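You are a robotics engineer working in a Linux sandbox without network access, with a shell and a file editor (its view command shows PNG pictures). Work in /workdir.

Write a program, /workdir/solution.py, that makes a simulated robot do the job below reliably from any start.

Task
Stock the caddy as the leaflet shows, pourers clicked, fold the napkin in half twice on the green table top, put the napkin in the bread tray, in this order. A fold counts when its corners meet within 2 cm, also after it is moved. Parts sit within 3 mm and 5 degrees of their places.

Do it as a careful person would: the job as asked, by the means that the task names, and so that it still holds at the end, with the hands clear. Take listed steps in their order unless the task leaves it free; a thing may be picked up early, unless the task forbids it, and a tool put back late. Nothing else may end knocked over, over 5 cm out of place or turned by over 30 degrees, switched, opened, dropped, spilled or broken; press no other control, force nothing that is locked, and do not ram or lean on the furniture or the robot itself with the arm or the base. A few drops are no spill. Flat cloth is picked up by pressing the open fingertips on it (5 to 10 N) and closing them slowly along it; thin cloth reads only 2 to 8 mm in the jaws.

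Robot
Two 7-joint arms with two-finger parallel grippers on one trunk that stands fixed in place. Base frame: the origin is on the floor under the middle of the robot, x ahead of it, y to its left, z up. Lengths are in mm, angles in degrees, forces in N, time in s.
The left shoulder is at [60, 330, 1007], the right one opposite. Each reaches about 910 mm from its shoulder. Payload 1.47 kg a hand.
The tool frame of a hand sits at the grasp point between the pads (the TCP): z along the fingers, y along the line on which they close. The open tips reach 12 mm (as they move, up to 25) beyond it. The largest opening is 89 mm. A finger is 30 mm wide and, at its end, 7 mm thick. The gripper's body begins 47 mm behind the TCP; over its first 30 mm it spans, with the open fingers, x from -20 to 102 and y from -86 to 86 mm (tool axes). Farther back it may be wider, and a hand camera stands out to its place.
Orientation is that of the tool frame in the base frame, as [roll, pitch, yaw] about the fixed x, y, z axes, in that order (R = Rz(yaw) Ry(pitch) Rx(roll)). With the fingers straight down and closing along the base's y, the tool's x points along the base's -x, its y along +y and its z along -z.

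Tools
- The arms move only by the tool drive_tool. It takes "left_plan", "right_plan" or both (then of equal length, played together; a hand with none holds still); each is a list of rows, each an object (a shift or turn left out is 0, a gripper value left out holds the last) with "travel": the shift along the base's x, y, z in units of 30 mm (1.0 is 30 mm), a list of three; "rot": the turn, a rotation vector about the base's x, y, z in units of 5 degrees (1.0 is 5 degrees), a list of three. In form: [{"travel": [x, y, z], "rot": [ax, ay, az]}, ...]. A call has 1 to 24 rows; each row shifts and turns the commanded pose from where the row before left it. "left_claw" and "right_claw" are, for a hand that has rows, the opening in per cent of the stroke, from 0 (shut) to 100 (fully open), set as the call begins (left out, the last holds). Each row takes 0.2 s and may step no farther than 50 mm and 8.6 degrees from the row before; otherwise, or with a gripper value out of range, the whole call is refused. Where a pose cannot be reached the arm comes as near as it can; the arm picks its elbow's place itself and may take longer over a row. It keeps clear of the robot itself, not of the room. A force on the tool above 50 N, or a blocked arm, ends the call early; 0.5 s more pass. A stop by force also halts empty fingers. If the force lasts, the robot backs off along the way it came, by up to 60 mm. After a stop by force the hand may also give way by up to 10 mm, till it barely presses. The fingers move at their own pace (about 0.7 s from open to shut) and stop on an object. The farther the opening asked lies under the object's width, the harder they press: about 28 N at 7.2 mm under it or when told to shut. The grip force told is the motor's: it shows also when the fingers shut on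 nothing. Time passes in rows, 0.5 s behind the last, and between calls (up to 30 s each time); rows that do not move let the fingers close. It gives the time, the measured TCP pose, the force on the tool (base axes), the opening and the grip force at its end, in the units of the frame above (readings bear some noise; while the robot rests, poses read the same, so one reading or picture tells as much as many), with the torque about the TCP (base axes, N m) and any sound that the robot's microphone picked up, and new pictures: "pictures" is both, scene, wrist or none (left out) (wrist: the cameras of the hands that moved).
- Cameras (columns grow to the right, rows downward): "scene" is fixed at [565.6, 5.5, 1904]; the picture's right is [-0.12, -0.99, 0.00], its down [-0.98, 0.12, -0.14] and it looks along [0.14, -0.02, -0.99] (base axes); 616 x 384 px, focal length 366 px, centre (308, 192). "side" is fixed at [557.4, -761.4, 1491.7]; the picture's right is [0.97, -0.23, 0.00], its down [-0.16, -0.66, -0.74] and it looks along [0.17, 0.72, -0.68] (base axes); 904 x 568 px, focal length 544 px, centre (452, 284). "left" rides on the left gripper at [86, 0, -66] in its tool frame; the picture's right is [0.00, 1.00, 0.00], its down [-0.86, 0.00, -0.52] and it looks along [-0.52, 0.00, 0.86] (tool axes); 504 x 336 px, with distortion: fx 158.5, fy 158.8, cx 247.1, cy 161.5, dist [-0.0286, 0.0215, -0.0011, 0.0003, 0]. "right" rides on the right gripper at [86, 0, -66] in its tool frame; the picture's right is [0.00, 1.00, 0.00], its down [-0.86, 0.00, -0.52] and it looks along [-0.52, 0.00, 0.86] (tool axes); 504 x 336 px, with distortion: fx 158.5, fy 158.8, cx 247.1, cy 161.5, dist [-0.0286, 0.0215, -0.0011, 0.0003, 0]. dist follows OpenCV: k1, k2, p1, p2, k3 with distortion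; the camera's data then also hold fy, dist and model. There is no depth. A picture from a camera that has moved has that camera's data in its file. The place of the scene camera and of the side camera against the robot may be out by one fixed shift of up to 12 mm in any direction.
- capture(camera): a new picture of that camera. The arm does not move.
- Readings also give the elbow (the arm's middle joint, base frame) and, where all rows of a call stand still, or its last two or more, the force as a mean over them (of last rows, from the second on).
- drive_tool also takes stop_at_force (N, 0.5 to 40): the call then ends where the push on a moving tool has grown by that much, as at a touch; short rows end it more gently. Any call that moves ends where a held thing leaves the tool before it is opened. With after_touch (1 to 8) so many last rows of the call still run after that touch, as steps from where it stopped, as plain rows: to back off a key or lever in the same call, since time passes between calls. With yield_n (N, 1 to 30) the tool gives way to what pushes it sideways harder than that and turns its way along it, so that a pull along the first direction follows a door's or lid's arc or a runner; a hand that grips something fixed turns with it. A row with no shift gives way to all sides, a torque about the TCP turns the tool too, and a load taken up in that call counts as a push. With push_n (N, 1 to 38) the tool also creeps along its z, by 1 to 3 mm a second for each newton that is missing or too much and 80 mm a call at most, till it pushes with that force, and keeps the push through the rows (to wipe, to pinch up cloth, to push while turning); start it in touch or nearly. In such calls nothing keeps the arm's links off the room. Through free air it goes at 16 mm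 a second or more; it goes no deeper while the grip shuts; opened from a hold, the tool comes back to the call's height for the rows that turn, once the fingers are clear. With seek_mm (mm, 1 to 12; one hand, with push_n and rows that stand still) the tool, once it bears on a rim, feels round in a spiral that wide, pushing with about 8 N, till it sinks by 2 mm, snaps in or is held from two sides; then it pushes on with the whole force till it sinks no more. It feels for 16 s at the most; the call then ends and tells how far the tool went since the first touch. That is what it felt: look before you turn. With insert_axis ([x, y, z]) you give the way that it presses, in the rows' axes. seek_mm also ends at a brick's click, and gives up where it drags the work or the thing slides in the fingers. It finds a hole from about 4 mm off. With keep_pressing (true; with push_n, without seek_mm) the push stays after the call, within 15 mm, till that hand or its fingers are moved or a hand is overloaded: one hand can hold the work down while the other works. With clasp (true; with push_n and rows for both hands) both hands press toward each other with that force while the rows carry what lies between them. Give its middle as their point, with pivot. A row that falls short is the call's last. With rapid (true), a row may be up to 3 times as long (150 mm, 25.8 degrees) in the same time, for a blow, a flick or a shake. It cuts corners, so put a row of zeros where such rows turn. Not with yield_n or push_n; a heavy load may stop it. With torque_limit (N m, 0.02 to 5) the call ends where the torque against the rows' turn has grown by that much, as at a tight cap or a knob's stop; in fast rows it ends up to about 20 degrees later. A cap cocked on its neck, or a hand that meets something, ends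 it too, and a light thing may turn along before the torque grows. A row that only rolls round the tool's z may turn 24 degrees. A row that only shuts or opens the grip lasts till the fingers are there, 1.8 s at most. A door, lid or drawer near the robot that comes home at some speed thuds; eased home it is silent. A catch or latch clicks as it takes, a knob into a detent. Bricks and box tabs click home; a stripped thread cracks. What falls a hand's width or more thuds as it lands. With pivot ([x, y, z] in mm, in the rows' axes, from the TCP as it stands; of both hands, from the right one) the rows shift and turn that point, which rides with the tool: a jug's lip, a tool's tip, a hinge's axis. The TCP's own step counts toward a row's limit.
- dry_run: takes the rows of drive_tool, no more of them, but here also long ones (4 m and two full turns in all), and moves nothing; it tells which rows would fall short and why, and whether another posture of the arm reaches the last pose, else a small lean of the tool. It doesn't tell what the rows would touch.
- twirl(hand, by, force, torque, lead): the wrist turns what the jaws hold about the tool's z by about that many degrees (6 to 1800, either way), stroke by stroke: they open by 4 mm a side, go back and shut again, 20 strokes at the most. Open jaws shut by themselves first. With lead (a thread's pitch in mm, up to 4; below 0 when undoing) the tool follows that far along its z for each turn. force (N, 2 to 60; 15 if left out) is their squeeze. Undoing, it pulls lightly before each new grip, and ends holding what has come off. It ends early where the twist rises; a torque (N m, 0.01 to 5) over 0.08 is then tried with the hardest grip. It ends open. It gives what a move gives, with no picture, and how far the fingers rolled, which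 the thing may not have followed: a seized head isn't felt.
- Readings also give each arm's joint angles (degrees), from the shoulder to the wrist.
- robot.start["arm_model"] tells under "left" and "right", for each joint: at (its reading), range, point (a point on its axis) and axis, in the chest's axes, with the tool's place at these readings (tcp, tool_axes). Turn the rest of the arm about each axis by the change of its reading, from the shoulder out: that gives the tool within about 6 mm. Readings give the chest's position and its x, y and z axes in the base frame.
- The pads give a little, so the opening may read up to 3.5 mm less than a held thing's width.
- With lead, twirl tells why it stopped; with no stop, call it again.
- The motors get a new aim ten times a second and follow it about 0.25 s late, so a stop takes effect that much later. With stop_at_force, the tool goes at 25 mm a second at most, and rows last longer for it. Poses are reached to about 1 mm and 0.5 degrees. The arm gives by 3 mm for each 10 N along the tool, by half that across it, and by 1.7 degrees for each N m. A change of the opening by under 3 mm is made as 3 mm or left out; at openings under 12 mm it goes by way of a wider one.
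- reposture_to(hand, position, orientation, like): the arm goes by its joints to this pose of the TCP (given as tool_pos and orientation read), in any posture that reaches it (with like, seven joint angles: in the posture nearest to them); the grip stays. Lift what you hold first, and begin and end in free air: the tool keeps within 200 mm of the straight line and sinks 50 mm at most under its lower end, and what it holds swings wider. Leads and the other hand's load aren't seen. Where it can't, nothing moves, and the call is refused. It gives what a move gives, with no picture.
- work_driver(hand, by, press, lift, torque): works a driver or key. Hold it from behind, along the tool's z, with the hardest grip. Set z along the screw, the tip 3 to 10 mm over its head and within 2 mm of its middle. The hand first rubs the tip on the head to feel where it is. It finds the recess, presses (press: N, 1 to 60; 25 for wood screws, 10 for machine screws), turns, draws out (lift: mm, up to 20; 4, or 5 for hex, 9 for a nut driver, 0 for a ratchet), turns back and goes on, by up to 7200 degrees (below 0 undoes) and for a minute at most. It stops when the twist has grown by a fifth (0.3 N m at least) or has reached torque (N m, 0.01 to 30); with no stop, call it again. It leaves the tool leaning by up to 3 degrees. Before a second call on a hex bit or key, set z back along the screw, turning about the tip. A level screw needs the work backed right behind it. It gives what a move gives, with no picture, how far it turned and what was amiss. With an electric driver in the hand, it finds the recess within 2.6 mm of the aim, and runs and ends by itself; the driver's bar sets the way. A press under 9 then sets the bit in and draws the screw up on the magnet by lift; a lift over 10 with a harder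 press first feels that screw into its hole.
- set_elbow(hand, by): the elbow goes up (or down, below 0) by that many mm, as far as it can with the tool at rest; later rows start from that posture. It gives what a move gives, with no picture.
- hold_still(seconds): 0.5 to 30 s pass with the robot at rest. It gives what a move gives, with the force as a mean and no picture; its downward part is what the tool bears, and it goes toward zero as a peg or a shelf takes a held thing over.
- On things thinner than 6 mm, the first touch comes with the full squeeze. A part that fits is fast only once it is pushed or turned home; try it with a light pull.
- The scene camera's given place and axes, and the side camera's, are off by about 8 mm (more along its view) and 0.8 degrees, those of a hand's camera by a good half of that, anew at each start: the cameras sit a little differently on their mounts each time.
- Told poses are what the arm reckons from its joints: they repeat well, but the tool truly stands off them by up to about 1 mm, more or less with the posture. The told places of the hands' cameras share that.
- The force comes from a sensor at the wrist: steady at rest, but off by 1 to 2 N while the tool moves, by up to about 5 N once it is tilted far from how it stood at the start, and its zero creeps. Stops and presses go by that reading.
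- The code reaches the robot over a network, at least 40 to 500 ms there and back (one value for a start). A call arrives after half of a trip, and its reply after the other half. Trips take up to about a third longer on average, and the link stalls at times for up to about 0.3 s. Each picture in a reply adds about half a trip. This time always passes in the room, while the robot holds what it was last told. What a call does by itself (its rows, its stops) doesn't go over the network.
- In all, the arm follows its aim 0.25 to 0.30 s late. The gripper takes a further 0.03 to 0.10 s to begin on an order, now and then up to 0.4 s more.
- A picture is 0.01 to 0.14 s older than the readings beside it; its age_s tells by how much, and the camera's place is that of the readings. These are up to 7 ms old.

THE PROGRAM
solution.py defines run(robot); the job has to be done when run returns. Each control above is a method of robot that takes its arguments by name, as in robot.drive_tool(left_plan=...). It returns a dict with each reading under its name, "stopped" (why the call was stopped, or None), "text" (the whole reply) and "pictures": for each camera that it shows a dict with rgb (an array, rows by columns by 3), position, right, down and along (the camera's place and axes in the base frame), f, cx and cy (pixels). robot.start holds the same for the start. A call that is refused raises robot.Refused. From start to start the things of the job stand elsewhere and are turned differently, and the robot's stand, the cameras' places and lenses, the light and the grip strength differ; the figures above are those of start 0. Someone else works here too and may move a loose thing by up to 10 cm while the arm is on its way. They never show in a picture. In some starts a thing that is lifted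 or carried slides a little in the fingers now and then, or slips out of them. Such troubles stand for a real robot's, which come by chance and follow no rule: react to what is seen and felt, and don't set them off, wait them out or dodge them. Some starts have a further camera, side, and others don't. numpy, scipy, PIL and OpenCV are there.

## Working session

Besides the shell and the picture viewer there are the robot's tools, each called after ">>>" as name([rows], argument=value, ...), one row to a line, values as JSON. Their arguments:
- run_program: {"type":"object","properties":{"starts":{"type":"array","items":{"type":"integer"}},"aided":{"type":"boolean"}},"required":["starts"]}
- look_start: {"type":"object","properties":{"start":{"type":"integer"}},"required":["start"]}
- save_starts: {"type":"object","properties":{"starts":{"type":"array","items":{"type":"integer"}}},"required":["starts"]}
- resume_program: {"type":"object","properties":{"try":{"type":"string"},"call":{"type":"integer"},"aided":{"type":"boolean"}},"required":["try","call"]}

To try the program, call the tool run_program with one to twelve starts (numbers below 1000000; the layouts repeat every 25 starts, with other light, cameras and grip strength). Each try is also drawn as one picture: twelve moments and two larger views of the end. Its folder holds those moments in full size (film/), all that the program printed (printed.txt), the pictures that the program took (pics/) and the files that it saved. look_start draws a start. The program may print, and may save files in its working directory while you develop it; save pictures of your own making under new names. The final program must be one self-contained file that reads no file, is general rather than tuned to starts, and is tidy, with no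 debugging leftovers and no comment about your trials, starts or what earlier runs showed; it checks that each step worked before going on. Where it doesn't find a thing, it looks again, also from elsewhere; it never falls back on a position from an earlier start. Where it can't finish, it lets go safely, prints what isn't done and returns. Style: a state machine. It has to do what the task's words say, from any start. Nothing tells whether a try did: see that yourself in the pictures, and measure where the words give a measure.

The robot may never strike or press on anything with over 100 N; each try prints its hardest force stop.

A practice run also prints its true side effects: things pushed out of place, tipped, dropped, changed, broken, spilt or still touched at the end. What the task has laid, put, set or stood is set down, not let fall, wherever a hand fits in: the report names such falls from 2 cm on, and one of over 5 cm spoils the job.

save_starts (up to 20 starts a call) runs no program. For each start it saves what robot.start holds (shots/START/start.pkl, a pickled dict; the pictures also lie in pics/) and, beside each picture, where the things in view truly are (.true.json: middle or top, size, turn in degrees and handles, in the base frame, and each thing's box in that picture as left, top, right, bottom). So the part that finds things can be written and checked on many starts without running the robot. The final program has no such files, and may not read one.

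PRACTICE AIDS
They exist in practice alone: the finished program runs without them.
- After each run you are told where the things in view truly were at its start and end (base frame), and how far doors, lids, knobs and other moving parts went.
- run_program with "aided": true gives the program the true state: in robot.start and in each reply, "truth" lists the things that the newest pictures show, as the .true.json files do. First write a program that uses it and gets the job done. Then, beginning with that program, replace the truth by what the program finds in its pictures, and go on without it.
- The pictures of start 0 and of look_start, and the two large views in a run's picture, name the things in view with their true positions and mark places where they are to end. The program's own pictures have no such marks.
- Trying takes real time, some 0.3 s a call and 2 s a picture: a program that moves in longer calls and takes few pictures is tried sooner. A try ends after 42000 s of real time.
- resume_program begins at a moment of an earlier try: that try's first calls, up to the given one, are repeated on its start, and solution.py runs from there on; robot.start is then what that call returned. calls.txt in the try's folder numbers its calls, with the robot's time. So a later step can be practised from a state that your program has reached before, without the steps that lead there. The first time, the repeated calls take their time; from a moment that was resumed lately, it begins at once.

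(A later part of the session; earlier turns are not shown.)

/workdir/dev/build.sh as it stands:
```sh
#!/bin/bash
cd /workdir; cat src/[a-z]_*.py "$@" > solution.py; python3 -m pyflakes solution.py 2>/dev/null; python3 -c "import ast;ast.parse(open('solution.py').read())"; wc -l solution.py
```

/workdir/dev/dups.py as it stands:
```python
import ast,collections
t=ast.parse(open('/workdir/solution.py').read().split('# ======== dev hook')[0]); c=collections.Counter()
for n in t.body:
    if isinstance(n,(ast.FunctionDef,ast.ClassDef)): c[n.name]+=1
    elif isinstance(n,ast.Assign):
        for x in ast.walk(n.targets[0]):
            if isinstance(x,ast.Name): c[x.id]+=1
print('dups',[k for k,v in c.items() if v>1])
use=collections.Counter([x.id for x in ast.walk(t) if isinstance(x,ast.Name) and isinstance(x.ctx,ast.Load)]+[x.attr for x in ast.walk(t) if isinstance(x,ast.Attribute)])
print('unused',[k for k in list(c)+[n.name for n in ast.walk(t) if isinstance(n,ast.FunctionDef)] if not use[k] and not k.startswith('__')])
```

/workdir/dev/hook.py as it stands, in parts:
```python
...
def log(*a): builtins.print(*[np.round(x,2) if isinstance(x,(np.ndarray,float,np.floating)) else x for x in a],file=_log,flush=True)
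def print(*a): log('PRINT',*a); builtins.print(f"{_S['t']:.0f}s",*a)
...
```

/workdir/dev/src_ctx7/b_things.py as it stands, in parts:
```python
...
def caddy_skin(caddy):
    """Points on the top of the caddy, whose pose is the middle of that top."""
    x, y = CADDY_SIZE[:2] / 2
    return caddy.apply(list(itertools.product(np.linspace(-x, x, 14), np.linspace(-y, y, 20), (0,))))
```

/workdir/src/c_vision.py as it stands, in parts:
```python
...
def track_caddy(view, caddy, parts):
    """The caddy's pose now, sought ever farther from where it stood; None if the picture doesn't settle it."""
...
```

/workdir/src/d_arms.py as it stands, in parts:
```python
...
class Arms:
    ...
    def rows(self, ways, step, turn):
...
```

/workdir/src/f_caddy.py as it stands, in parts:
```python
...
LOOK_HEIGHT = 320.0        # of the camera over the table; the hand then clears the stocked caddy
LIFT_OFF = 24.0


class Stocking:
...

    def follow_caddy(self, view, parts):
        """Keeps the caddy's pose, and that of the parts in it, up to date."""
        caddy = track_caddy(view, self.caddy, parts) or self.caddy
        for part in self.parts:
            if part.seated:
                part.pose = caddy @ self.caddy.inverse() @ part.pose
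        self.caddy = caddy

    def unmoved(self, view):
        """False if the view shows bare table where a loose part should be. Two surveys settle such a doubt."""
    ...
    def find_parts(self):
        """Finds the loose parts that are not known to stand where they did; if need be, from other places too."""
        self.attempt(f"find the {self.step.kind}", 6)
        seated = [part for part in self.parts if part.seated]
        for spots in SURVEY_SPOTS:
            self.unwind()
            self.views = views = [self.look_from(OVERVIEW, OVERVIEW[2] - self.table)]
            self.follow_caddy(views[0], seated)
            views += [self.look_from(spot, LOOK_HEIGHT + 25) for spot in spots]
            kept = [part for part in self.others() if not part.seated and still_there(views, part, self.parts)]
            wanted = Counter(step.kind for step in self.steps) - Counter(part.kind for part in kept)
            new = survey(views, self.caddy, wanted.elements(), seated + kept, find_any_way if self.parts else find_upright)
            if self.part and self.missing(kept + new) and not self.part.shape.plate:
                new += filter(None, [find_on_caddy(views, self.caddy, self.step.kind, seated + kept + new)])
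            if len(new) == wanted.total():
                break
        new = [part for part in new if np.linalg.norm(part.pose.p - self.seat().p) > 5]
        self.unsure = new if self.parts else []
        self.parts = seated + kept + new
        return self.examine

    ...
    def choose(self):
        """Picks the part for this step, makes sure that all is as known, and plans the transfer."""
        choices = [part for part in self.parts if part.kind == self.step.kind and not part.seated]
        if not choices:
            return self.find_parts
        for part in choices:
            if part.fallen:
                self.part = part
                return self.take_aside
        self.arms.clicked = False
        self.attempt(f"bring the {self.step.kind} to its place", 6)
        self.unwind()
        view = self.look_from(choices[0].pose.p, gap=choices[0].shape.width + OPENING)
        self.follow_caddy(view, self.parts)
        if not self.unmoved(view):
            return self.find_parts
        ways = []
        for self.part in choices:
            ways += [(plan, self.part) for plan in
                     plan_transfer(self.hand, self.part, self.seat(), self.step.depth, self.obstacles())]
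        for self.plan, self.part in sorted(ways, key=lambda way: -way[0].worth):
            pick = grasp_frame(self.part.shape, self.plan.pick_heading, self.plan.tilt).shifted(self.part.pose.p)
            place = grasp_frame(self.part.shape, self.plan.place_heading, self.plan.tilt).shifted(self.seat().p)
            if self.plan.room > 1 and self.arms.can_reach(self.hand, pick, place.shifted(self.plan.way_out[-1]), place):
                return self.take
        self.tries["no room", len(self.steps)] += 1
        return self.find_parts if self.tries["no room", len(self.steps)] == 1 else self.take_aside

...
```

>>> run_program(starts=[50,56,64,66,55,61], aided=true)

```text
start 50: the program ran to its end; ended at 763 s after 608 calls; force stops 0; side effects: none; picture: runs/027_start50/film.png
truly, at the start (base frame, mm): oil bottle middle [706.0, -123.0, 790.0], turned -102.0 degrees; number stand middle [679.0, -226.0, 800.0], turned -114.0 degrees; vinegar bottle middle [758.0, -397.0, 790.0], turned -83.0 degrees; salt shaker middle [623.0, -99.0, 772.0], turned -64.0 degrees; toothpick pot middle [645.0, -377.0, 767.0], turned -102.0 degrees; pepper shaker middle [618.0, -257.0, 772.0], turned -88.0 degrees; toothpick cover middle [543.0, -253.0, 756.0], turned -99.0 degrees; table number middle [658.0, -436.0, 769.0], turned -109.0 degrees; pourer middle [626.0, -168.0, 760.0], turned -90.0 degrees; pourer middle [554.0, -150.0, 760.0], turned -65.0 degrees; napkin middle [735.0, 99.0, 740.0], its own corners [[561.0, 279.0, 741.0], [559.0, -65.0, 741.0], [900.0, -73.0, 741.0], [903.0, 270.0, 741.0]], 100% lying open; green table top top [925.0, 100.0, 740.0], turned -90.0 degrees; bread tray top [760.0, 420.0, 746.0], turned -80.0 degrees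; bread tray middle [760.0, 420.0, 757.0], turned -80.0 degrees
truly, at the end (base frame, mm): oil bottle middle [834.0, -172.0, 798.0], turned -138.0 degrees; number stand middle [833.0, -231.0, 808.0], turned -79.0 degrees; vinegar bottle middle [833.0, -291.0, 798.0], turned -57.0 degrees; salt shaker middle [772.0, -171.0, 780.0], turned -96.0 degrees; toothpick pot middle [773.0, -231.0, 775.0], turned 154.0 degrees; pepper shaker middle [771.0, -292.0, 780.0], turned -45.0 degrees; toothpick cover middle [773.0, -231.0, 792.0], turned -109.0 degrees; table number middle [833.0, -231.0, 879.0], turned -91.0 degrees; pourer middle [834.0, -172.0, 858.0], turned -134.0 degrees; pourer middle [833.0, -291.0, 858.0], turned -59.0 degrees; napkin middle [735.0, 99.0, 740.0], its own corners [[561.0, 279.0, 741.0], [559.0, -65.0, 741.0], [900.0, -73.0, 741.0], [903.0, 270.0, 741.0]], 100% lying open; green table top top [925.0, 100.0, 740.0], turned -90.0 degrees; bread tray top [760.0, 420.0, 746.0], turned -80.0 degrees; cruet caddy middle [805.0, -232.0, 751.0], turned -91.0 degrees; bread tray middle [760.0, 420.0, 757.0], turned -80.0 degrees
67s The number stand has left the jaws.
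91s The number stand has to be stood up.
117s The number stand has to be stood up.
263s The vinegar bottle has left the jaws.
413s The toothpick pot has left the jaws.
430s The toothpick pot has to be stood up.
573s The pepper shaker has left the jaws.
590s The pepper shaker has to be stood up.
621s The pepper shaker has to be stood up.
648s The pepper shaker has to be stood up.
668s The pepper shaker has to be stood up.
686s The pepper shaker has to be stood up.
762s stocked

start 56: the program ran to its end; ended at 1063 s after 723 calls; force stops 0; side effects: none; picture: runs/027_start56/film.png
truly, at the start (base frame, mm): oil bottle middle [675.0, -168.0, 790.0], turned -110.0 degrees; number stand middle [693.0, -234.0, 800.0], turned -87.0 degrees; vinegar bottle middle [683.0, -303.0, 790.0], turned -126.0 degrees; salt shaker middle [605.0, -148.0, 772.0], turned -107.0 degrees; toothpick pot middle [674.0, -369.0, 767.0], turned -85.0 degrees; pepper shaker middle [609.0, -225.0, 772.0], turned -90.0 degrees; toothpick cover middle [598.0, -297.0, 756.0], turned -83.0 degrees; table number middle [660.0, -442.0, 769.0], turned -125.0 degrees; pourer middle [536.0, -131.0, 760.0], turned -65.0 degrees; pourer middle [669.0, -103.0, 760.0], turned -117.0 degrees; napkin middle [735.0, 99.0, 740.0], its own corners [[561.0, 279.0, 741.0], [559.0, -65.0, 741.0], [900.0, -73.0, 741.0], [903.0, 270.0, 741.0]], 100% lying open; green table top top [925.0, 100.0, 740.0], turned -90.0 degrees; bread tray top [697.0, 468.0, 746.0], turned -57.0 degrees
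truly, at the end (base frame, mm): oil bottle middle [838.0, -164.0, 798.0], turned -83.0 degrees; number stand middle [838.0, -224.0, 808.0], turned 60.0 degrees; vinegar bottle middle [839.0, -284.0, 798.0], turned 136.0 degrees; salt shaker middle [776.0, -165.0, 780.0], turned -134.0 degrees; toothpick pot middle [777.0, -224.0, 775.0], turned -90.0 degrees; pepper shaker middle [778.0, -284.0, 780.0], turned 9.0 degrees; toothpick cover middle [777.0, -224.0, 792.0], turned -87.0 degrees; table number middle [838.0, -224.0, 879.0], turned -91.0 degrees; pourer middle [839.0, -284.0, 858.0], turned -69.0 degrees; pourer middle [838.0, -164.0, 858.0], turned -165.0 degrees; napkin middle [735.0, 99.0, 740.0], its own corners [[561.0, 279.0, 741.0], [560.0, -65.0, 741.0], [900.0, -73.0, 741.0], [903.0, 270.0, 741.0]], 100% lying open; green table top top [925.0, 100.0, 740.0], turned -90.0 degrees; bread tray top [697.0, 468.0, 746.0], turned -57.0 degrees; cruet caddy middle [810.0, -225.0, 751.0], turned -90.0 degrees; bread tray middle [697.0, 468.0, 757.0], turned -57.0 degrees
99s The number stand has left the jaws.
124s The pepper shaker has to be moved aside.
155s The oil bottle has to be moved aside.
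186s The number stand has to be stood up.
220s The number stand has to be stood up.
245s The number stand has to be stood up.
356s The table number has to be moved aside.
469s The vinegar bottle has left the jaws.
497s The vinegar bottle has to be stood up.
524s The vinegar bottle has to be stood up.
704s The toothpick pot has left the jaws.
760s The toothpick pot has to be stood up.
790s The toothpick pot has to be stood up.
831s The toothpick pot has to be stood up.
1001s The pepper shaker has left the jaws.
1062s stocked

start 64: the program ran to its end; ended at 887 s after 575 calls; force stops 0; side effects: none; picture: runs/027_start64/film.png
truly, at the start (base frame, mm): oil bottle middle [693.0, -115.0, 790.0], turned -101.0 degrees; number stand middle [692.0, -208.0, 800.0], turned -109.0 degrees; vinegar bottle middle [682.0, -349.0, 790.0], turned -114.0 degrees; salt shaker middle [607.0, -142.0, 772.0], turned -66.0 degrees; toothpick pot middle [621.0, -372.0, 767.0], turned -94.0 degrees; pepper shaker middle [612.0, -232.0, 772.0], turned -103.0 degrees; toothpick cover middle [601.0, -301.0, 756.0], turned -84.0 degrees; table number middle [541.0, -374.0, 769.0], turned -95.0 degrees; pourer middle [593.0, -88.0, 760.0], turned -78.0 degrees; pourer middle [538.0, -229.0, 760.0], turned -81.0 degrees; napkin middle [735.0, 99.0, 740.0], its own corners [[561.0, 279.0, 741.0], [559.0, -65.0, 741.0], [900.0, -73.0, 741.0], [903.0, 270.0, 741.0]], 100% lying open; green table top top [925.0, 100.0, 740.0], turned -90.0 degrees; bread tray top [754.0, 460.0, 746.0], turned -67.0 degrees; bread tray middle [754.0, 460.0, 757.0], turned -67.0 degrees
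truly, at the end (base frame, mm): oil bottle middle [839.0, -165.0, 798.0], turned -22.0 degrees; number stand middle [838.0, -224.0, 808.0], turned -121.0 degrees; vinegar bottle middle [840.0, -284.0, 798.0], turned -101.0 degrees; salt shaker middle [607.0, -142.0, 772.0], turned -66.0 degrees; toothpick pot middle [621.0, -372.0, 767.0], turned -94.0 degrees; pepper shaker middle [596.0, -511.0, 772.0], turned -31.0 degrees; toothpick cover middle [601.0, -301.0, 756.0], turned -84.0 degrees; table number middle [838.0, -224.0, 879.0], turned -90.0 degrees; pourer middle [604.0, -216.0, 760.0], turned 134.0 degrees; pourer middle [839.0, -165.0, 858.0], turned -120.0 degrees; napkin middle [735.0, 99.0, 740.0], its own corners [[561.0, 279.0, 741.0], [560.0, -64.0, 741.0], [900.0, -73.0, 741.0], [903.0, 270.0, 741.0]], 100% lying open; green table top top [925.0, 100.0, 740.0], turned -90.0 degrees; bread tray top [754.0, 460.0, 746.0], turned -67.0 degrees; cruet caddy middle [811.0, -225.0, 751.0], turned -90.0 degrees; bread tray middle [754.0, 460.0, 757.0], turned -67.0 degrees
144s The oil bottle has left the jaws.
167s The pepper shaker has to be moved aside.
197s The oil bottle has to be stood up.
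234s The oil bottle has to be stood up.
263s The oil bottle has to be stood up.
457s The pourer has left the jaws.
514s The pourer has to be stood up.
772s The pourer has to be stood up.
834s The pourer has to be stood up.
858s The pourer has to be stood up.
885s Stopped could not bring the pourer to its place

start 66: the program ran to its end; ended at 1206 s after 753 calls; force stops 0; side effects: none; picture: runs/027_start66/film.png
truly, at the start (base frame, mm): oil bottle middle [696.0, -167.0, 790.0], turned -82.0 degrees; number stand middle [701.0, -303.0, 800.0], turned -102.0 degrees; vinegar bottle middle [702.0, -368.0, 790.0], turned -98.0 degrees; salt shaker middle [700.0, -103.0, 772.0], turned -82.0 degrees; toothpick pot middle [625.0, -230.0, 767.0], turned -74.0 degrees; pepper shaker middle [608.0, -146.0, 772.0], turned -53.0 degrees; toothpick cover middle [637.0, -313.0, 756.0], turned -106.0 degrees; table number middle [573.0, -319.0, 769.0], turned -71.0 degrees; pourer middle [526.0, -80.0, 760.0], turned -85.0 degrees; pourer middle [548.0, -260.0, 760.0], turned -58.0 degrees; napkin middle [735.0, 99.0, 740.0], its own corners [[561.0, 279.0, 741.0], [559.0, -65.0, 741.0], [900.0, -73.0, 741.0], [903.0, 270.0, 741.0]], 100% lying open; green table top top [925.0, 100.0, 740.0], turned -90.0 degrees; bread tray top [754.0, 486.0, 746.0], turned -60.0 degrees; cruet caddy middle [810.0, -225.0, 751.0], turned -90.0 degrees
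truly, at the end (base frame, mm): oil bottle middle [831.0, -175.0, 798.0], turned -152.0 degrees; number stand middle [831.0, -233.0, 808.0], turned 61.0 degrees; vinegar bottle middle [831.0, -295.0, 798.0], turned 36.0 degrees; salt shaker middle [772.0, -173.0, 780.0], turned -112.0 degrees; toothpick pot middle [770.0, -233.0, 775.0], turned 166.0 degrees; pepper shaker middle [700.0, -156.0, 758.0], turned 89.0 degrees; toothpick cover middle [770.0, -233.0, 792.0], turned -108.0 degrees; table number middle [831.0, -233.0, 879.0], turned -90.0 degrees; pourer middle [831.0, -295.0, 858.0], turned -96.0 degrees; pourer middle [831.0, -175.0, 858.0], turned -78.0 degrees; napkin middle [735.0, 99.0, 740.0], its own corners [[561.0, 279.0, 741.0], [559.0, -65.0, 741.0], [900.0, -73.0, 741.0], [903.0, 270.0, 741.0]], 100% lying open; green table top top [925.0, 100.0, 740.0], turned -90.0 degrees; bread tray top [754.0, 486.0, 746.0], turned -60.0 degrees
80s The number stand has left the jaws.
138s The number stand has to be stood up.
165s The number stand has to be stood up.
306s The oil bottle has slid in the jaws.
394s The vinegar bottle has left the jaws.
420s The vinegar bottle has to be stood up.
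464s The vinegar bottle has to be stood up.
514s The vinegar bottle has to be stood up.
564s The vinegar bottle has to be stood up.
613s The vinegar bottle has to be stood up.
643s The vinegar bottle has to be stood up.
694s The vinegar bottle has left the jaws.
730s The vinegar bottle has to be stood up.
937s The toothpick pot has left the jaws.
972s The toothpick pot has to be stood up.
999s The toothpick pot has to be stood up.
1174s The pepper shaker has left the jaws.
1200s Stopped could not find room to take the pepper shaker

start 55: the program ran to its end; ended at 799 s after 535 calls; force stops 0; side effects: none; picture: runs/027_start55/film.png
truly, at the start (base frame, mm): oil bottle middle [689.0, -120.0, 790.0], turned -99.0 degrees; number stand middle [696.0, -189.0, 800.0], turned -60.0 degrees; vinegar bottle middle [741.0, -389.0, 790.0], turned -87.0 degrees; salt shaker middle [604.0, -99.0, 772.0], turned -99.0 degrees; toothpick pot middle [635.0, -391.0, 767.0], turned -84.0 degrees; pepper shaker middle [622.0, -223.0, 772.0], turned -94.0 degrees; toothpick cover middle [611.0, -289.0, 756.0], turned -111.0 degrees; table number middle [562.0, -402.0, 769.0], turned -117.0 degrees; pourer middle [547.0, -144.0, 760.0], turned -106.0 degrees; pourer middle [602.0, -173.0, 760.0], turned -99.0 degrees; napkin middle [735.0, 99.0, 740.0], its own corners [[561.0, 279.0, 741.0], [559.0, -65.0, 741.0], [900.0, -73.0, 741.0], [903.0, 270.0, 741.0]], 100% lying open; green table top top [925.0, 100.0, 740.0], turned -90.0 degrees; bread tray top [751.0, 496.0, 746.0], turned -60.0 degrees; cruet caddy middle [810.0, -225.0, 751.0], turned -90.0 degrees
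truly, at the end (base frame, mm): oil bottle middle [838.0, -166.0, 798.0], turned -86.0 degrees; number stand middle [837.0, -226.0, 808.0], turned -79.0 degrees; vinegar bottle middle [837.0, -286.0, 798.0], turned -60.0 degrees; salt shaker middle [775.0, -166.0, 780.0], turned 72.0 degrees; toothpick pot middle [776.0, -226.0, 775.0], turned -88.0 degrees; pepper shaker middle [777.0, -286.0, 780.0], turned -96.0 degrees; toothpick cover middle [776.0, -227.0, 792.0], turned -115.0 degrees; table number middle [837.0, -226.0, 879.0], turned -90.0 degrees; pourer middle [838.0, -166.0, 858.0], turned -142.0 degrees; pourer middle [837.0, -286.0, 858.0], turned -85.0 degrees; napkin middle [735.0, 99.0, 740.0], its own corners [[561.0, 279.0, 741.0], [559.0, -65.0, 741.0], [900.0, -73.0, 741.0], [903.0, 270.0, 741.0]], 100% lying open; green table top top [925.0, 100.0, 740.0], turned -90.0 degrees; bread tray top [751.0, 496.0, 746.0], turned -60.0 degrees; cruet caddy middle [809.0, -225.0, 751.0], turned -90.0 degrees
106s The number stand has slid in the jaws.
206s The oil bottle has left the jaws.
240s The oil bottle has to be stood up.
338s The vinegar bottle has slid in the jaws.
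446s The pourer has left the jaws.
475s The pourer has to be stood up.
648s The salt shaker has left the jaws.
680s The salt shaker has to be stood up.
797s stocked

start 61: the program ran to its end; ended at 899 s after 699 calls; force stops 0; side effects: none; picture: runs/027_start61/film.png
truly, at the start (base frame, mm): oil bottle middle [690.0, -159.0, 790.0], turned -90.0 degrees; number stand middle [699.0, -227.0, 800.0], turned -63.0 degrees; vinegar bottle middle [693.0, -313.0, 790.0], turned -90.0 degrees; salt shaker middle [631.0, -151.0, 772.0], turned -102.0 degrees; toothpick pot middle [631.0, -311.0, 767.0], turned -120.0 degrees; pepper shaker middle [626.0, -239.0, 772.0], turned -87.0 degrees; toothpick cover middle [552.0, -262.0, 756.0], turned -89.0 degrees; table number middle [550.0, -330.0, 769.0], turned -80.0 degrees; pourer middle [620.0, -89.0, 760.0], turned -96.0 degrees; pourer middle [562.0, -108.0, 760.0], turned -123.0 degrees; napkin middle [735.0, 99.0, 740.0], its own corners [[561.0, 279.0, 741.0], [559.0, -65.0, 741.0], [900.0, -73.0, 741.0], [903.0, 270.0, 741.0]], 100% lying open; green table top top [925.0, 100.0, 740.0], turned -90.0 degrees; bread tray top [729.0, 456.0, 746.0], turned -66.0 degrees
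truly, at the end (base frame, mm): oil bottle middle [839.0, -165.0, 798.0], turned -123.0 degrees; number stand middle [838.0, -225.0, 808.0], turned 124.0 degrees; vinegar bottle middle [839.0, -284.0, 798.0], turned -73.0 degrees; salt shaker middle [777.0, -166.0, 780.0], turned -130.0 degrees; toothpick pot middle [778.0, -225.0, 775.0], turned 161.0 degrees; pepper shaker middle [776.0, -284.0, 780.0], turned -92.0 degrees; toothpick cover middle [777.0, -225.0, 792.0], turned -97.0 degrees; table number middle [838.0, -224.0, 879.0], turned -91.0 degrees; pourer middle [839.0, -284.0, 858.0], turned -79.0 degrees; pourer middle [839.0, -165.0, 858.0], turned -173.0 degrees; napkin middle [735.0, 99.0, 740.0], its own corners [[561.0, 279.0, 741.0], [558.0, -65.0, 741.0], [900.0, -74.0, 741.0], [903.0, 270.0, 741.0]], 100% lying open; green table top top [925.0, 100.0, 740.0], turned -90.0 degrees; bread tray top [729.0, 456.0, 746.0], turned -66.0 degrees; cruet caddy middle [810.0, -225.0, 751.0], turned -90.0 degrees; bread tray middle [729.0, 456.0, 757.0], turned -66.0 degrees
69s The number stand has left the jaws.
93s The number stand is not in its place.
116s The number stand has to be stood up.
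147s The number stand has to be stood up.
296s The vinegar bottle has left the jaws.
336s The vinegar bottle has slid in the jaws.
484s The toothpick pot has left the jaws.
502s The toothpick pot has to be stood up.
525s The toothpick pot has to be stood up.
672s The pepper shaker has left the jaws.
697s The pepper shaker has to be stood up.
718s The pepper shaker has to be stood up.
759s The pepper shaker has left the jaws.
781s The pepper shaker has to be stood up.
792s The pepper shaker has left the jaws.
818s The pepper shaker has to be stood up.
838s The pepper shaker has to be stood up.
898s stocked
```

```bash
cd /workdir; awk '/DROP pourer/{f=1} f' runs/027_start64/log.txt | grep -v "^  #\|caddy \[" | cut -c1-210 | head -120
```

```text
DROP pourer 0.02 [597.8  -91.99 912.22]
Stocking.put_back pourer
Stocking.lost pourer
PRINT The pourer has left the jaws.
Stocking.find_parts pourer
    survey ('pourer', [582.0, -56.0], 108, 16.3)
Stocking.examine pourer
    CLOSE pourer was [582.45 -56.33 749.1 ] 108 now [581.21 -52.33 759.23] 0 0 true ([582.0, -40.0, 750.0], 108, 157.0)
Stocking.choose pourer
Stocking.take pourer Plan(room=np.float64(7.798084259033203), worth=np.float64(9.698084259033203), tilt=32, pick_heading=np.float64(28.046235433269906), place_heading=np.float64(26.662048890596985), way_out=[ar
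    fit pourer [580.25 -50.74 739.23] moved [-0.96  1.59 -0.  ] yaw -0.0 share 0.69 err [ -1.75 -10.74   9.23] tilt 108 yaw 247.0
Stocking.find_parts pourer
    survey ('pourer', [582.0, -49.0], 0, 8.9)
Stocking.examine pourer
    CLOSE pourer was [581.79 -48.67 759.23] 0 now [581.55 -50.24 749.1 ] 108 3 true ([584.0, -40.0, 749.0], 110, 152.0)
Stocking.choose pourer
Stocking.take_aside pourer
PRINT The pourer has to be stood up.
    fit pourer [564.14 -48.74 755.28] moved [ 1.58  2.59 -0.  ] yaw 175.68 share 0.29 err [ -0.89 -10.18   0.1 ] tilt 110 yaw 242.0
Stocking.find_parts pourer
    survey ('pourer', [582.0, -49.0], 0, 9.7)
Stocking.examine pourer
    CLOSE pourer was [581.66 -49.36 759.23] 0 now [581.   -51.38 759.23] 0 0 true ([584.0, -40.0, 749.0], 110, 152.0)
Stocking.choose pourer
Stocking.take pourer Plan(room=np.float64(7.798084259033203), worth=np.float64(9.698084259033203), tilt=32, pick_heading=np.float64(28.136977858364702), place_heading=np.float64(26.69519774273643), way_out=[arr
    fit pourer [580.4  -50.35 739.23] moved [-0.59  1.04 -0.  ] yaw -0.0 share 0.67 err [ -3.6  -10.35  10.23] tilt 110 yaw 242.0
Stocking.lift pourer
    grip 0.75
    INHAND lift pourer true-belief [ 3.29 11.47 -9.43] tilt 110 lean 0.0
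Stocking.carry pourer
Stocking.aim pourer
    INHAND aim pourer true-belief [  2.71  10.87 -10.11] tilt 110 lean 0.3
Stocking.insert pourer
Stocking.aim pourer
    INHAND aim pourer true-belief [ 3.22 11.47 -9.84] tilt 110 lean 0.2
Stocking.insert pourer
Stocking.put_back pourer
Stocking.choose pourer
Stocking.take pourer Plan(room=np.float64(7.798084259033203), worth=np.float64(9.698084259033203), tilt=32, pick_heading=np.float64(28.293528350320972), place_heading=np.float64(26.678253903008123), way_out=[ar
    fit pourer [580.17 -49.44 739.23] moved [-0.04  0.53 -0.  ] yaw 28.14 share 0.59 err [ -2.83 -10.44   9.23] tilt 108 yaw 244.0
Stocking.lift pourer
    grip 0.74
    INHAND lift pourer true-belief [ 4.27 12.22 -9.93] tilt 109 lean 0.0
Stocking.carry pourer
Stocking.aim pourer
    INHAND aim pourer true-belief [ 4.38 11.25 -9.75] tilt 109 lean 0.34
Stocking.insert pourer
Stocking.aim pourer
    INHAND aim pourer true-belief [ 5.5  11.19 -9.64] tilt 109 lean 0.1
Stocking.insert pourer
Stocking.put_back pourer
Stocking.choose pourer
Stocking.take pourer Plan(room=np.float64(7.798084259033203), worth=np.float64(9.698084259033203), tilt=32, pick_heading=np.float64(28.409211068073564), place_heading=np.float64(26.706512631910336), way_out=[ar
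    fit pourer [579.67 -48.9  739.23] moved [-0.16 -0.08  0.  ] yaw 28.29 share 0.73 err [ -3.33 -11.9    9.23] tilt 109 yaw 241.0
Stocking.find_parts pourer
    survey ('pourer', [578.0, -44.0], 108, 9.4)
Stocking.examine pourer
    CLOSE pourer was [578.49 -44.24 749.1 ] 108 now [581.57 -46.7  749.1 ] 108 16 true ([583.0, -36.0, 750.0], 109, 148.0)
Stocking.choose pourer
Stocking.take_aside pourer
PRINT The pourer has to be stood up.
    fit pourer [562.19 -51.06 755.28] moved [-1.09  0.85 -0.  ] yaw -167.58 share 0.3 err [ -2.23 -10.97  -0.9 ] tilt 109 yaw 238.0
Stocking.set_aside pourer
Stocking.examine pourer
    CLOSE pourer was [ 668.  -222.   749.1] 108 now [ 669.29 -221.79  759.23] 0 0 true ([678.0, -226.0, 749.0], 110, 53.0)
Stocking.choose pourer
Stocking.take pourer Plan(room=np.float64(7.798084259033203), worth=np.float64(9.698084259033203), tilt=32, pick_heading=np.float64(10.070689644585869), place_heading=np.float64(26.818945091772846), way_out=[ar
    fit pourer [ 668.11 -221.92  739.23] moved [-1.18 -0.13 -0.  ] yaw 0.0 share 0.53 err [-9.89  4.08 10.23] tilt 110 yaw 143.0
Stocking.find_parts pourer
    survey ('pourer', [679.0, -226.0], 108, 1.2)
Stocking.examine pourer
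    CLOSE pourer was [ 678.99 -226.3   749.1 ] 108 now [ 679.26 -226.85  749.1 ] 108 -24 true ([678.0, -227.0, 749.0], 110, 54.0)
Stocking.choose pourer
Stocking.take_aside pourer
PRINT The pourer has to be stood up.
    fit pourer [ 662.06 -219.43  755.28] moved [ 0.21 -0.25 -0.  ] yaw 158.29 share 0.74 err [1.73 0.53 0.1 ] tilt 110 yaw 144.0
Stocking.set_aside pourer
Stocking.examine pourer
    CLOSE pourer was [ 668.  -456.   749.1] 108 now [ 669.88 -455.8   749.1 ] 108 73 true ([669.0, -457.0, 749.0], 110, 153.0)
Stocking.choose pourer
Stocking.take_aside pourer
PRINT The pourer has to be stood up.
    fit pourer [ 664.1  -476.28  755.28] moved [-0.31 -2.27 -0.  ] yaw -104.77 share 0.7 err [-0.05 -0.89  0.1 ] tilt 110 yaw 243.0
Stocking.set_aside pourer
Stocking.examine pourer
    CLOSE pourer was [ 608.   -216.    760.86] 9 now [ 604.29 -216.    759.23] 0 0 true ([604.0, -216.0, 760.0], 0, 134.0)
Stocking.choose pourer
PRINT Stopped could not bring the pourer to its place
```

```bash
cd /workdir; for r in 50 66; do echo == $r; grep "caddy \[\|^Stocking\|DROP\|PRINT" runs/027_start$r/log.txt | python3 -c "
import sys,re,numpy as np
last=None;st=[]
for l in sys.stdin:
    m=re.search(r'caddy \[(.*?)\] (\S+) (\d+) (\d+)',l)
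    if m:
        p=np.array(m.group(1).split(),float)
        if int(m.group(3))>0.75*int(m.group(4)):
            if last is not None and np.linalg.norm(p-last)>2.5: print(last,'->',p,[s[:40] for s in st[-9:]])
            last=p;st=[]
    else: st.append(l.strip())
"; done
```

```text
== 50
[ 813.24 -232.46  770.01] -> [ 809.7  -224.16  761.17] ['Stocking.calibrate_left number stand', 'Stocking.find_parts number stand']
[ 809.23 -223.71  761.17] -> [ 812.23 -223.91  761.17] ['PRINT The number stand has to be stood u', 'Stocking.set_aside number stand', 'Stocking.examine number stand', 'Stocking.choose number stand', 'Stocking.take_aside number stand', 'PRINT The number stand has to be stood u', 'Stocking.set_aside number stand', 'Stocking.examine number stand', 'Stocking.choose number stand']
[ 812.23 -223.91  761.17] -> [ 809.68 -223.42  761.17] ['Stocking.take number stand Plan(room=10.', 'Stocking.lift number stand', 'Stocking.carry number stand', 'Stocking.aim number stand']
[ 808.45 -223.8   761.17] -> [ 811.27 -223.69  761.17] ['Stocking.examine vinegar bottle', 'Stocking.choose vinegar bottle']
[ 807.36 -224.7   761.17] -> [ 810.18 -223.1   761.17] ['Stocking.take pourer Plan(room=np.float6', 'Stocking.lift pourer', 'Stocking.carry pourer', 'Stocking.aim pourer']
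[ 811.71 -224.14  761.17] -> [ 808.96 -223.62  761.17] ['Stocking.take toothpick pot Plan(room=np', 'Stocking.lift toothpick pot', 'Stocking.carry toothpick pot', 'DROP toothpick pot 0.05 [ 651.29 -369.  ', 'Stocking.put_back toothpick pot', 'Stocking.lost toothpick pot', 'PRINT The toothpick pot has left the jaw', 'Stocking.find_parts toothpick pot']
[ 808.96 -223.62  761.17] -> [ 812.19 -223.9   761.17] ['Stocking.examine toothpick pot', 'Stocking.choose toothpick pot', 'Stocking.take_aside toothpick pot', 'PRINT The toothpick pot has to be stood ', 'Stocking.set_aside toothpick pot', 'Stocking.examine toothpick pot', 'Stocking.choose toothpick pot']
[ 809.81 -223.61  761.17] -> [ 812.71 -223.49  761.17] ['PRINT The pepper shaker has to be stood ', 'Stocking.set_aside pepper shaker', 'Stocking.examine pepper shaker', 'Stocking.choose pepper shaker', 'Stocking.take_aside pepper shaker', 'PRINT The pepper shaker has to be stood ', 'Stocking.set_aside pepper shaker', 'Stocking.examine pepper shaker', 'Stocking.choose pepper shaker']
[ 810.79 -224.68  761.17] -> [ 805.43 -231.66  761.17] ['Stocking.insert pepper shaker', 'Stocking.withdraw pepper shaker', 'Stocking.check pepper shaker']
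== 66
[ 802.24 -217.65  766.04] -> [ 810.25 -225.69  760.83] ['Stocking.calibrate_left number stand', 'Stocking.find_parts number stand']
[ 810.67 -225.4   760.83] -> [ 803.25 -233.51  760.83] ['Stocking.insert oil bottle', 'Stocking.withdraw oil bottle', 'Stocking.check oil bottle']
```

```bash
cd /workdir; grep -n "Stocking.take oil bottle" runs/027_start66/log.txt; awk '/Stocking.take oil bottle/{f=1} /Stocking.choose vinegar/{f=0} f' runs/027_start66/log.txt | cut -c1-230 | tail -48; echo; awk '/Stocking.aim pepper/{f=1} f' runs/027_start50/log.txt | cut -c1-230 | head -24
```

```text
253:Stocking.take oil bottle Plan(room=np.float64(8.915213582763558), worth=np.float64(10.248546916096892), tilt=32, pick_heading=np.float64(54.34148193519837), place_heading=np.float64(-17.940768554504956), way_out=[array([ 0.,  0., 24.]), array([-42.81189592,  13.86151392,  79.        ]), array([-42.81189592,  13.86151392, 134.        ])])
277:Stocking.take oil bottle Plan(room=np.float64(8.915213582763558), worth=np.float64(10.239578300621563), tilt=32, pick_heading=np.float64(54.449941320795105), place_heading=np.float64(-17.843731392307653), way_out=[array([ 0.,  0., 24.]), array([-42.83531061,  13.78898708,  79.        ]), array([-42.83531061,  13.78898708, 134.        ])])
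  #187 308.8 r 1  [694.0, -168.0, 813.8] F [0.4, 0.5, -0.3] gap 57.1  
Stocking.choose oil bottle
  #188 311.3 r 4  [694.3, -167.3, 957.6] F [0.6, 0.6, -0.3] gap 57.1  
  #189 313.8 r 8  [656.2, -165.6, 958.3] F [0.3, -0.4, 0.0] gap 57.1  
  #190 shot 54 right
    caddy [ 810.57 -225.31  760.83] 0.16 255 272
Stocking.take oil bottle Plan(room=np.float64(8.915213582763558), worth=np.float64(10.239578300621563), tilt=32, pick_heading=np.float64(54.449941320795105), place_heading=np.float64(-17.843731392307653), way_out=[array([ 0.,  0.,
  #192 318.3 r 10  [693.6, -168.7, 875.8] F [0.8, 0.4, -0.2] gap 57.1  
  #193 shot 55 right
    fit oil bottle [ 694.68 -168.28  738.82] moved [-0.85 -2.04 -0.  ] yaw 54.34 share 0.66 err [ 0.68 -0.28 -1.18] tilt 0 yaw 9.0
  #194 320.8 r 6  [693.6, -170.2, 793.5] F [0.7, 0.8, 0.0] gap 57.1  
  #195 322.1 r 2 {'stop_at_force': 5} [692.6, -170.1, 788.0] F [0.7, 0.6, -0.2] gap 57.1  
  #196 324.1 r 1  [693.4, -170.3, 788.2] F [1.0, 0.5, -0.3] gap 44.7  
  #197 325.2 r 1  [693.4, -170.3, 788.2] F [0.9, 0.4, -0.4] gap 44.7  
  #198 shot 56 right
Stocking.lift oil bottle
  #199 327.3 r 3  [693.4, -170.4, 812.1] F [0.4, 0.5, -1.9] gap 44.7  
  #200 328.3 r 1  [693.2, -170.3, 812.1] F [0.4, 0.4, -2.0] gap 44.7  
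  #201 shot 57 right
    grip 0.89
    INHAND lift oil bottle true-belief [-0.34 -0.81  1.28] tilt 0 lean 0.0
Stocking.carry oil bottle
  #202 332.6 r 14  [793.5, -151.3, 874.9] F [0.0, -0.4, -1.5] gap 44.7  
Stocking.aim oil bottle
  #203 333.8 r 2  [792.7, -151.0, 875.1] F [0.1, -0.5, -1.7] gap 44.7  
  #204 shot 58 right
    grip 0.7
    caddy [ 810.67 -225.4   760.83] 0.0 181 181
  #205 338.3 r 15 {'stop_at_force': 5} [836.2, -163.7, 819.8] F [-0.2, -0.4, -1.6] gap 44.7  
  #206 339.3 r 1  [836.3, -165.1, 820.1] F [0.0, -0.3, -1.5] gap 44.7  
  #207 340.6 r 1  [836.5, -165.2, 820.5] F [0.1, -0.6, -1.6] gap 44.7  
    INHAND aim oil bottle true-belief [-0.06 -0.55  1.28] tilt 0 lean 0.13
Stocking.insert oil bottle
  #208 342.5 r 10 {'stop_at_force': 6} [836.9, -165.3, 808.1] F [0.1, -0.4, -1.6] gap 44.7 stopped in row 5 (right hand): the force on the tool changed by as much as was asked; the commanded pose now l 
  #209 344.2 r 9 {'stop_at_force': 13} [836.8, -165.0, 806.7] F [-0.4, 0.2, -0.8] gap 44.7 stopped in row 5 (right hand): the force on the tool changed by as much as was asked; the commanded pose now l 
  #210 360.5 r 1 {'push_n': 10, 'seek_mm': 5} [830.8, -174.3, 796.3] F [7.2, -0.4, 5.0] gap 44.7  
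  #211 361.7 r 1  [828.5, -174.2, 796.2] F [1.4, -1.0, 4.2] gap 44.7  
  #212 363.8 r 1  [828.4, -174.2, 796.1] F [0.3, -0.3, 0.3] gap 52.1  
Stocking.withdraw oil bottle
  #213 366.1 r 7  [782.8, -159.9, 924.6] F [0.2, -0.3, -0.3] gap 52.1  
Stocking.check oil bottle
  #214 367.7 r 4  [799.8, -166.4, 938.6] F [0.4, -0.3, -0.1] gap 88.8  
  #215 shot 59 right
  #216 369.8 r 4  [688.3, -164.4, 937.1] F [0.0, -0.4, 0.0] gap 88.8  
  #217 shot 60 right
    caddy [ 803.25 -233.51  760.83] -1.02 160 189
    fit oil bottle [ 831.87 -174.79  746.83] moved [-0.44 -0.77 -0.  ] yaw -1.02 share 0.72 err [ 0.87  0.21 -1.17] tilt 0 yaw -62.0
    fit oil bottle [ 834.04 -175.07  758.83] moved [ 1.74 -1.05 -0.  ] yaw -1.02 share 0.38 err [ 3.04 -0.07 10.83] tilt 0 yaw -62.0

Stocking.aim pepper shaker
  #593 729.0 r 2  [774.9, -284.5, 872.3] F [-0.6, 0.2, -0.8] gap 35.3  
  #594 shot 153 right
    grip 0.66
    caddy [ 810.79 -224.68  761.17] -0.35 33 33
  #595 732.1 r 12 {'stop_at_force': 5} [775.3, -282.6, 817.4] F [-0.4, 0.0, -0.9] gap 35.3  
  #596 732.9 r 1  [774.5, -283.7, 817.0] F [-0.4, 0.0, -0.8] gap 35.3  
  #597 733.6 r 1  [774.4, -283.9, 816.6] F [-0.4, 0.1, -0.8] gap 35.3  
    INHAND aim pepper shaker true-belief [-0.35 -0.15  1.03] tilt 0 lean 0.08
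Stocking.insert pepper shaker
  #598 735.3 r 10 {'stop_at_force': 6} [774.4, -284.5, 805.1] F [-1.2, -0.1, -0.3] gap 35.3 stopped in row 5 (right hand): the force on the tool changed by as much as was asked; the commanded pose now l 
  #599 736.6 r 9 {'stop_at_force': 13} [774.3, -284.4, 804.4] F [-0.7, -0.3, -1.1] gap 35.3 stopped in row 4 (right hand): the force on the tool changed by as much as was asked; the commanded pose now l 
  #600 754.6 r 1 {'push_n': 10, 'seek_mm': 5} [766.6, -293.6, 793.1] F [1.5, 4.8, 7.6] gap 35.3  
  #601 755.4 r 1  [766.6, -293.6, 793.1] F [4.4, 4.4, 0.3] gap 35.3  
  #602 756.8 r 1  [766.5, -293.6, 793.0] F [-0.5, -0.1, -0.1] gap 42.5  
Stocking.withdraw pepper shaker
  #603 758.9 r 7  [720.2, -306.0, 924.3] F [-0.3, -0.1, 0.1] gap 42.5  
Stocking.check pepper shaker
  #604 760.2 r 3  [739.4, -282.5, 938.7] F [-0.7, 0.2, -0.1] gap 88.3  
  #605 shot 154 right
  #606 761.8 r 4  [629.3, -282.5, 937.7] F [-0.2, 0.1, 0.0] gap 88.3  
  #607 shot 155 right
    caddy [ 814.06 -217.94  761.17] -1.65 31 70
    caddy [ 814.06 -217.94  761.17] -1.65 31 70
```

```bash
cd /workdir; cat > dev/f15.py <<'E'
import glob,re,numpy as np,collections
np.set_printoptions(precision=2,suppress=True)
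E=collections.defaultdict(list); seeks=collections.Counter(); N=collections.Counter()
for f in sorted(glob.glob('/workdir/runs/02[067]_*/log.txt')):
    st=None; rows=[]; prev=None
    for l in open(f):
        m=re.match(r'Stocking\.(\w+) (number stand|table number|\w+ \w+|pourer)',l)
        if m: st=m.group(1); kind=m.group(2).replace(' Plan','')
        if l.startswith('Folding'): break
        if l.startswith('Stocking.insert'): N[kind]+=1
        if 'seek_mm' in l: seeks[kind]+=1
        m=re.match(r'    caddy \[(.*?)\] (\S+) (\d+) (\d+)',l)
        if m and st in('choose','aim','check','find_parts'):
            a,s=int(m.group(3)),int(m.group(4))
            if a>=0.8*s: rows.append((st,kind,np.array(m.group(1).split(),float)[:2],s))
    ref=np.median([r[2] for r in rows if r[0]=='aim' and r[3]>100],axis=0)
    for st,kind,p,s in rows:
        if np.linalg.norm(p-ref)<5: E[st,kind if st=='aim' else '',s>=60].append((*(p-ref),s))
for k,v in sorted(E.items()): v=np.array(v); print(k,len(v),'mean',v.mean(0),'sd',v.std(0))
print({k:(seeks[k],N[k]) for k in N})
E
python3 dev/f15.py
```

```text
('aim', 'number stand', True) 27 mean [  0.    -0.03 162.41] sd [ 0.17  0.12 12.74]
('aim', 'oil bottle', True) 25 mean [  0.05  -0.28 167.8 ] sd [0.23 0.37 5.22]
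('aim', 'pepper shaker', False) 19 mean [ 0.57  0.15 32.84] sd [0.32 0.47 3.86]
('aim', 'pourer', True) 48 mean [ -0.16   0.12 100.73] sd [0.29 0.41 8.99]
('aim', 'salt shaker', True) 20 mean [ 0.37 -0.19 76.5 ] sd [0.29 0.4  3.85]
('aim', 'table number', True) 25 mean [-0.26 -0.03 96.88] sd [ 0.23  0.28 15.1 ]
('aim', 'toothpick cover', False) 20 mean [ 0.58  0.06 49.95] sd [0.29 0.29 5.39]
('aim', 'toothpick pot', True) 20 mean [ 0.44 -0.04 72.65] sd [0.28 0.31 6.78]
('aim', 'vinegar bottle', True) 24 mean [  0.24   0.28 153.  ] sd [0.36 0.27 5.52]
('check', '', False) 6 mean [ 0.39 -0.02 59.  ] sd [0.2  0.36 0.  ]
('check', '', True) 235 mean [  0.02   0.03 175.49] sd [ 0.36  0.31 61.67]
('choose', '', True) 301 mean [  0.22  -0.04 201.45] sd [ 0.82  0.79 64.17]
('find_parts', '', True) 127 mean [  0.16   0.03 221.87] sd [ 0.77  0.58 76.58]
{'number stand': (0, 27), 'table number': (0, 26), 'oil bottle': (1, 26), 'vinegar bottle': (0, 25), 'pourer': (10, 50), 'toothpick pot': (0, 21), 'toothpick cover': (0, 21), 'salt shaker': (0, 21), 'pepper shaker': (1, 19)}
numpy/_core/fromnumeric.py:3860: RuntimeWarning: Mean of empty slice.
  return _methods._mean(a, axis=axis, dtype=dtype,
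numpy/_core/_methods.py:144: RuntimeWarning: invalid value encountered in scalar divide
  ret = ret.dtype.type(ret / rcount)
```

```bash
cd /workdir; python3 - <<'E'
p='src/f_caddy.py'; s=open(p).read()
s=s.replace('''    def follow_caddy(self, view, parts):
        """Keeps the caddy's pose, and that of the parts in it, up to date."""
        caddy = track_caddy(view, self.caddy, parts) or self.caddy
''','''    def follow_caddy(self, view, parts, blur=0.0):
        """Keeps the caddy's pose, and that of the parts in it, up to date. A shift within the blur is not heeded."""
        caddy = track_caddy(view, self.caddy, parts)
        if caddy is None or np.abs(caddy_skin(caddy) - caddy_skin(self.caddy)).max() < blur:
            return
''')
s=s.replace("self.follow_caddy(views[0], seated)","self.follow_caddy(views[0], seated, FAR_BLUR)")
s=s.replace("""        self.follow_caddy(view, self.parts)
        if not self.unmoved(view):""","""        self.follow_caddy(view, self.parts, FAR_BLUR)
        if not self.unmoved(view):""")
s=s.replace("LIFT_OFF = 24.0\n","LIFT_OFF = 24.0\nFAR_BLUR = 4.0             # how far off the caddy may seem in a picture that isn't taken from over it\n")
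s=s.replace('''to its place", 6)''','''to its place", 9)''')
open(p,'w').write(s)
E
dev/build.sh; python3 dev/dups.py; awk 'length>120{print FILENAME":"FNR": "length}' src/*.py
```

```text
1998 solution.py
dups []
unused []
src/c_vision.py:102: 121
src/c_vision.py:121: 122
src/c_vision.py:216: 121
src/c_vision.py:375: 122
src/c_vision.py:434: 127
src/c_vision.py:519: 124
src/c_vision.py:520: 129
src/e_right.py:1: 126
src/e_right.py:40: 127
src/e_right.py:69: 125
src/f_caddy.py:129: 123
src/f_caddy.py:142: 123
src/f_caddy.py:219: 125
src/f_caddy.py:361: 131
src/h_napkin.py:128: 128
src/h_napkin.py:175: 122
src/h_napkin.py:291: 123
```

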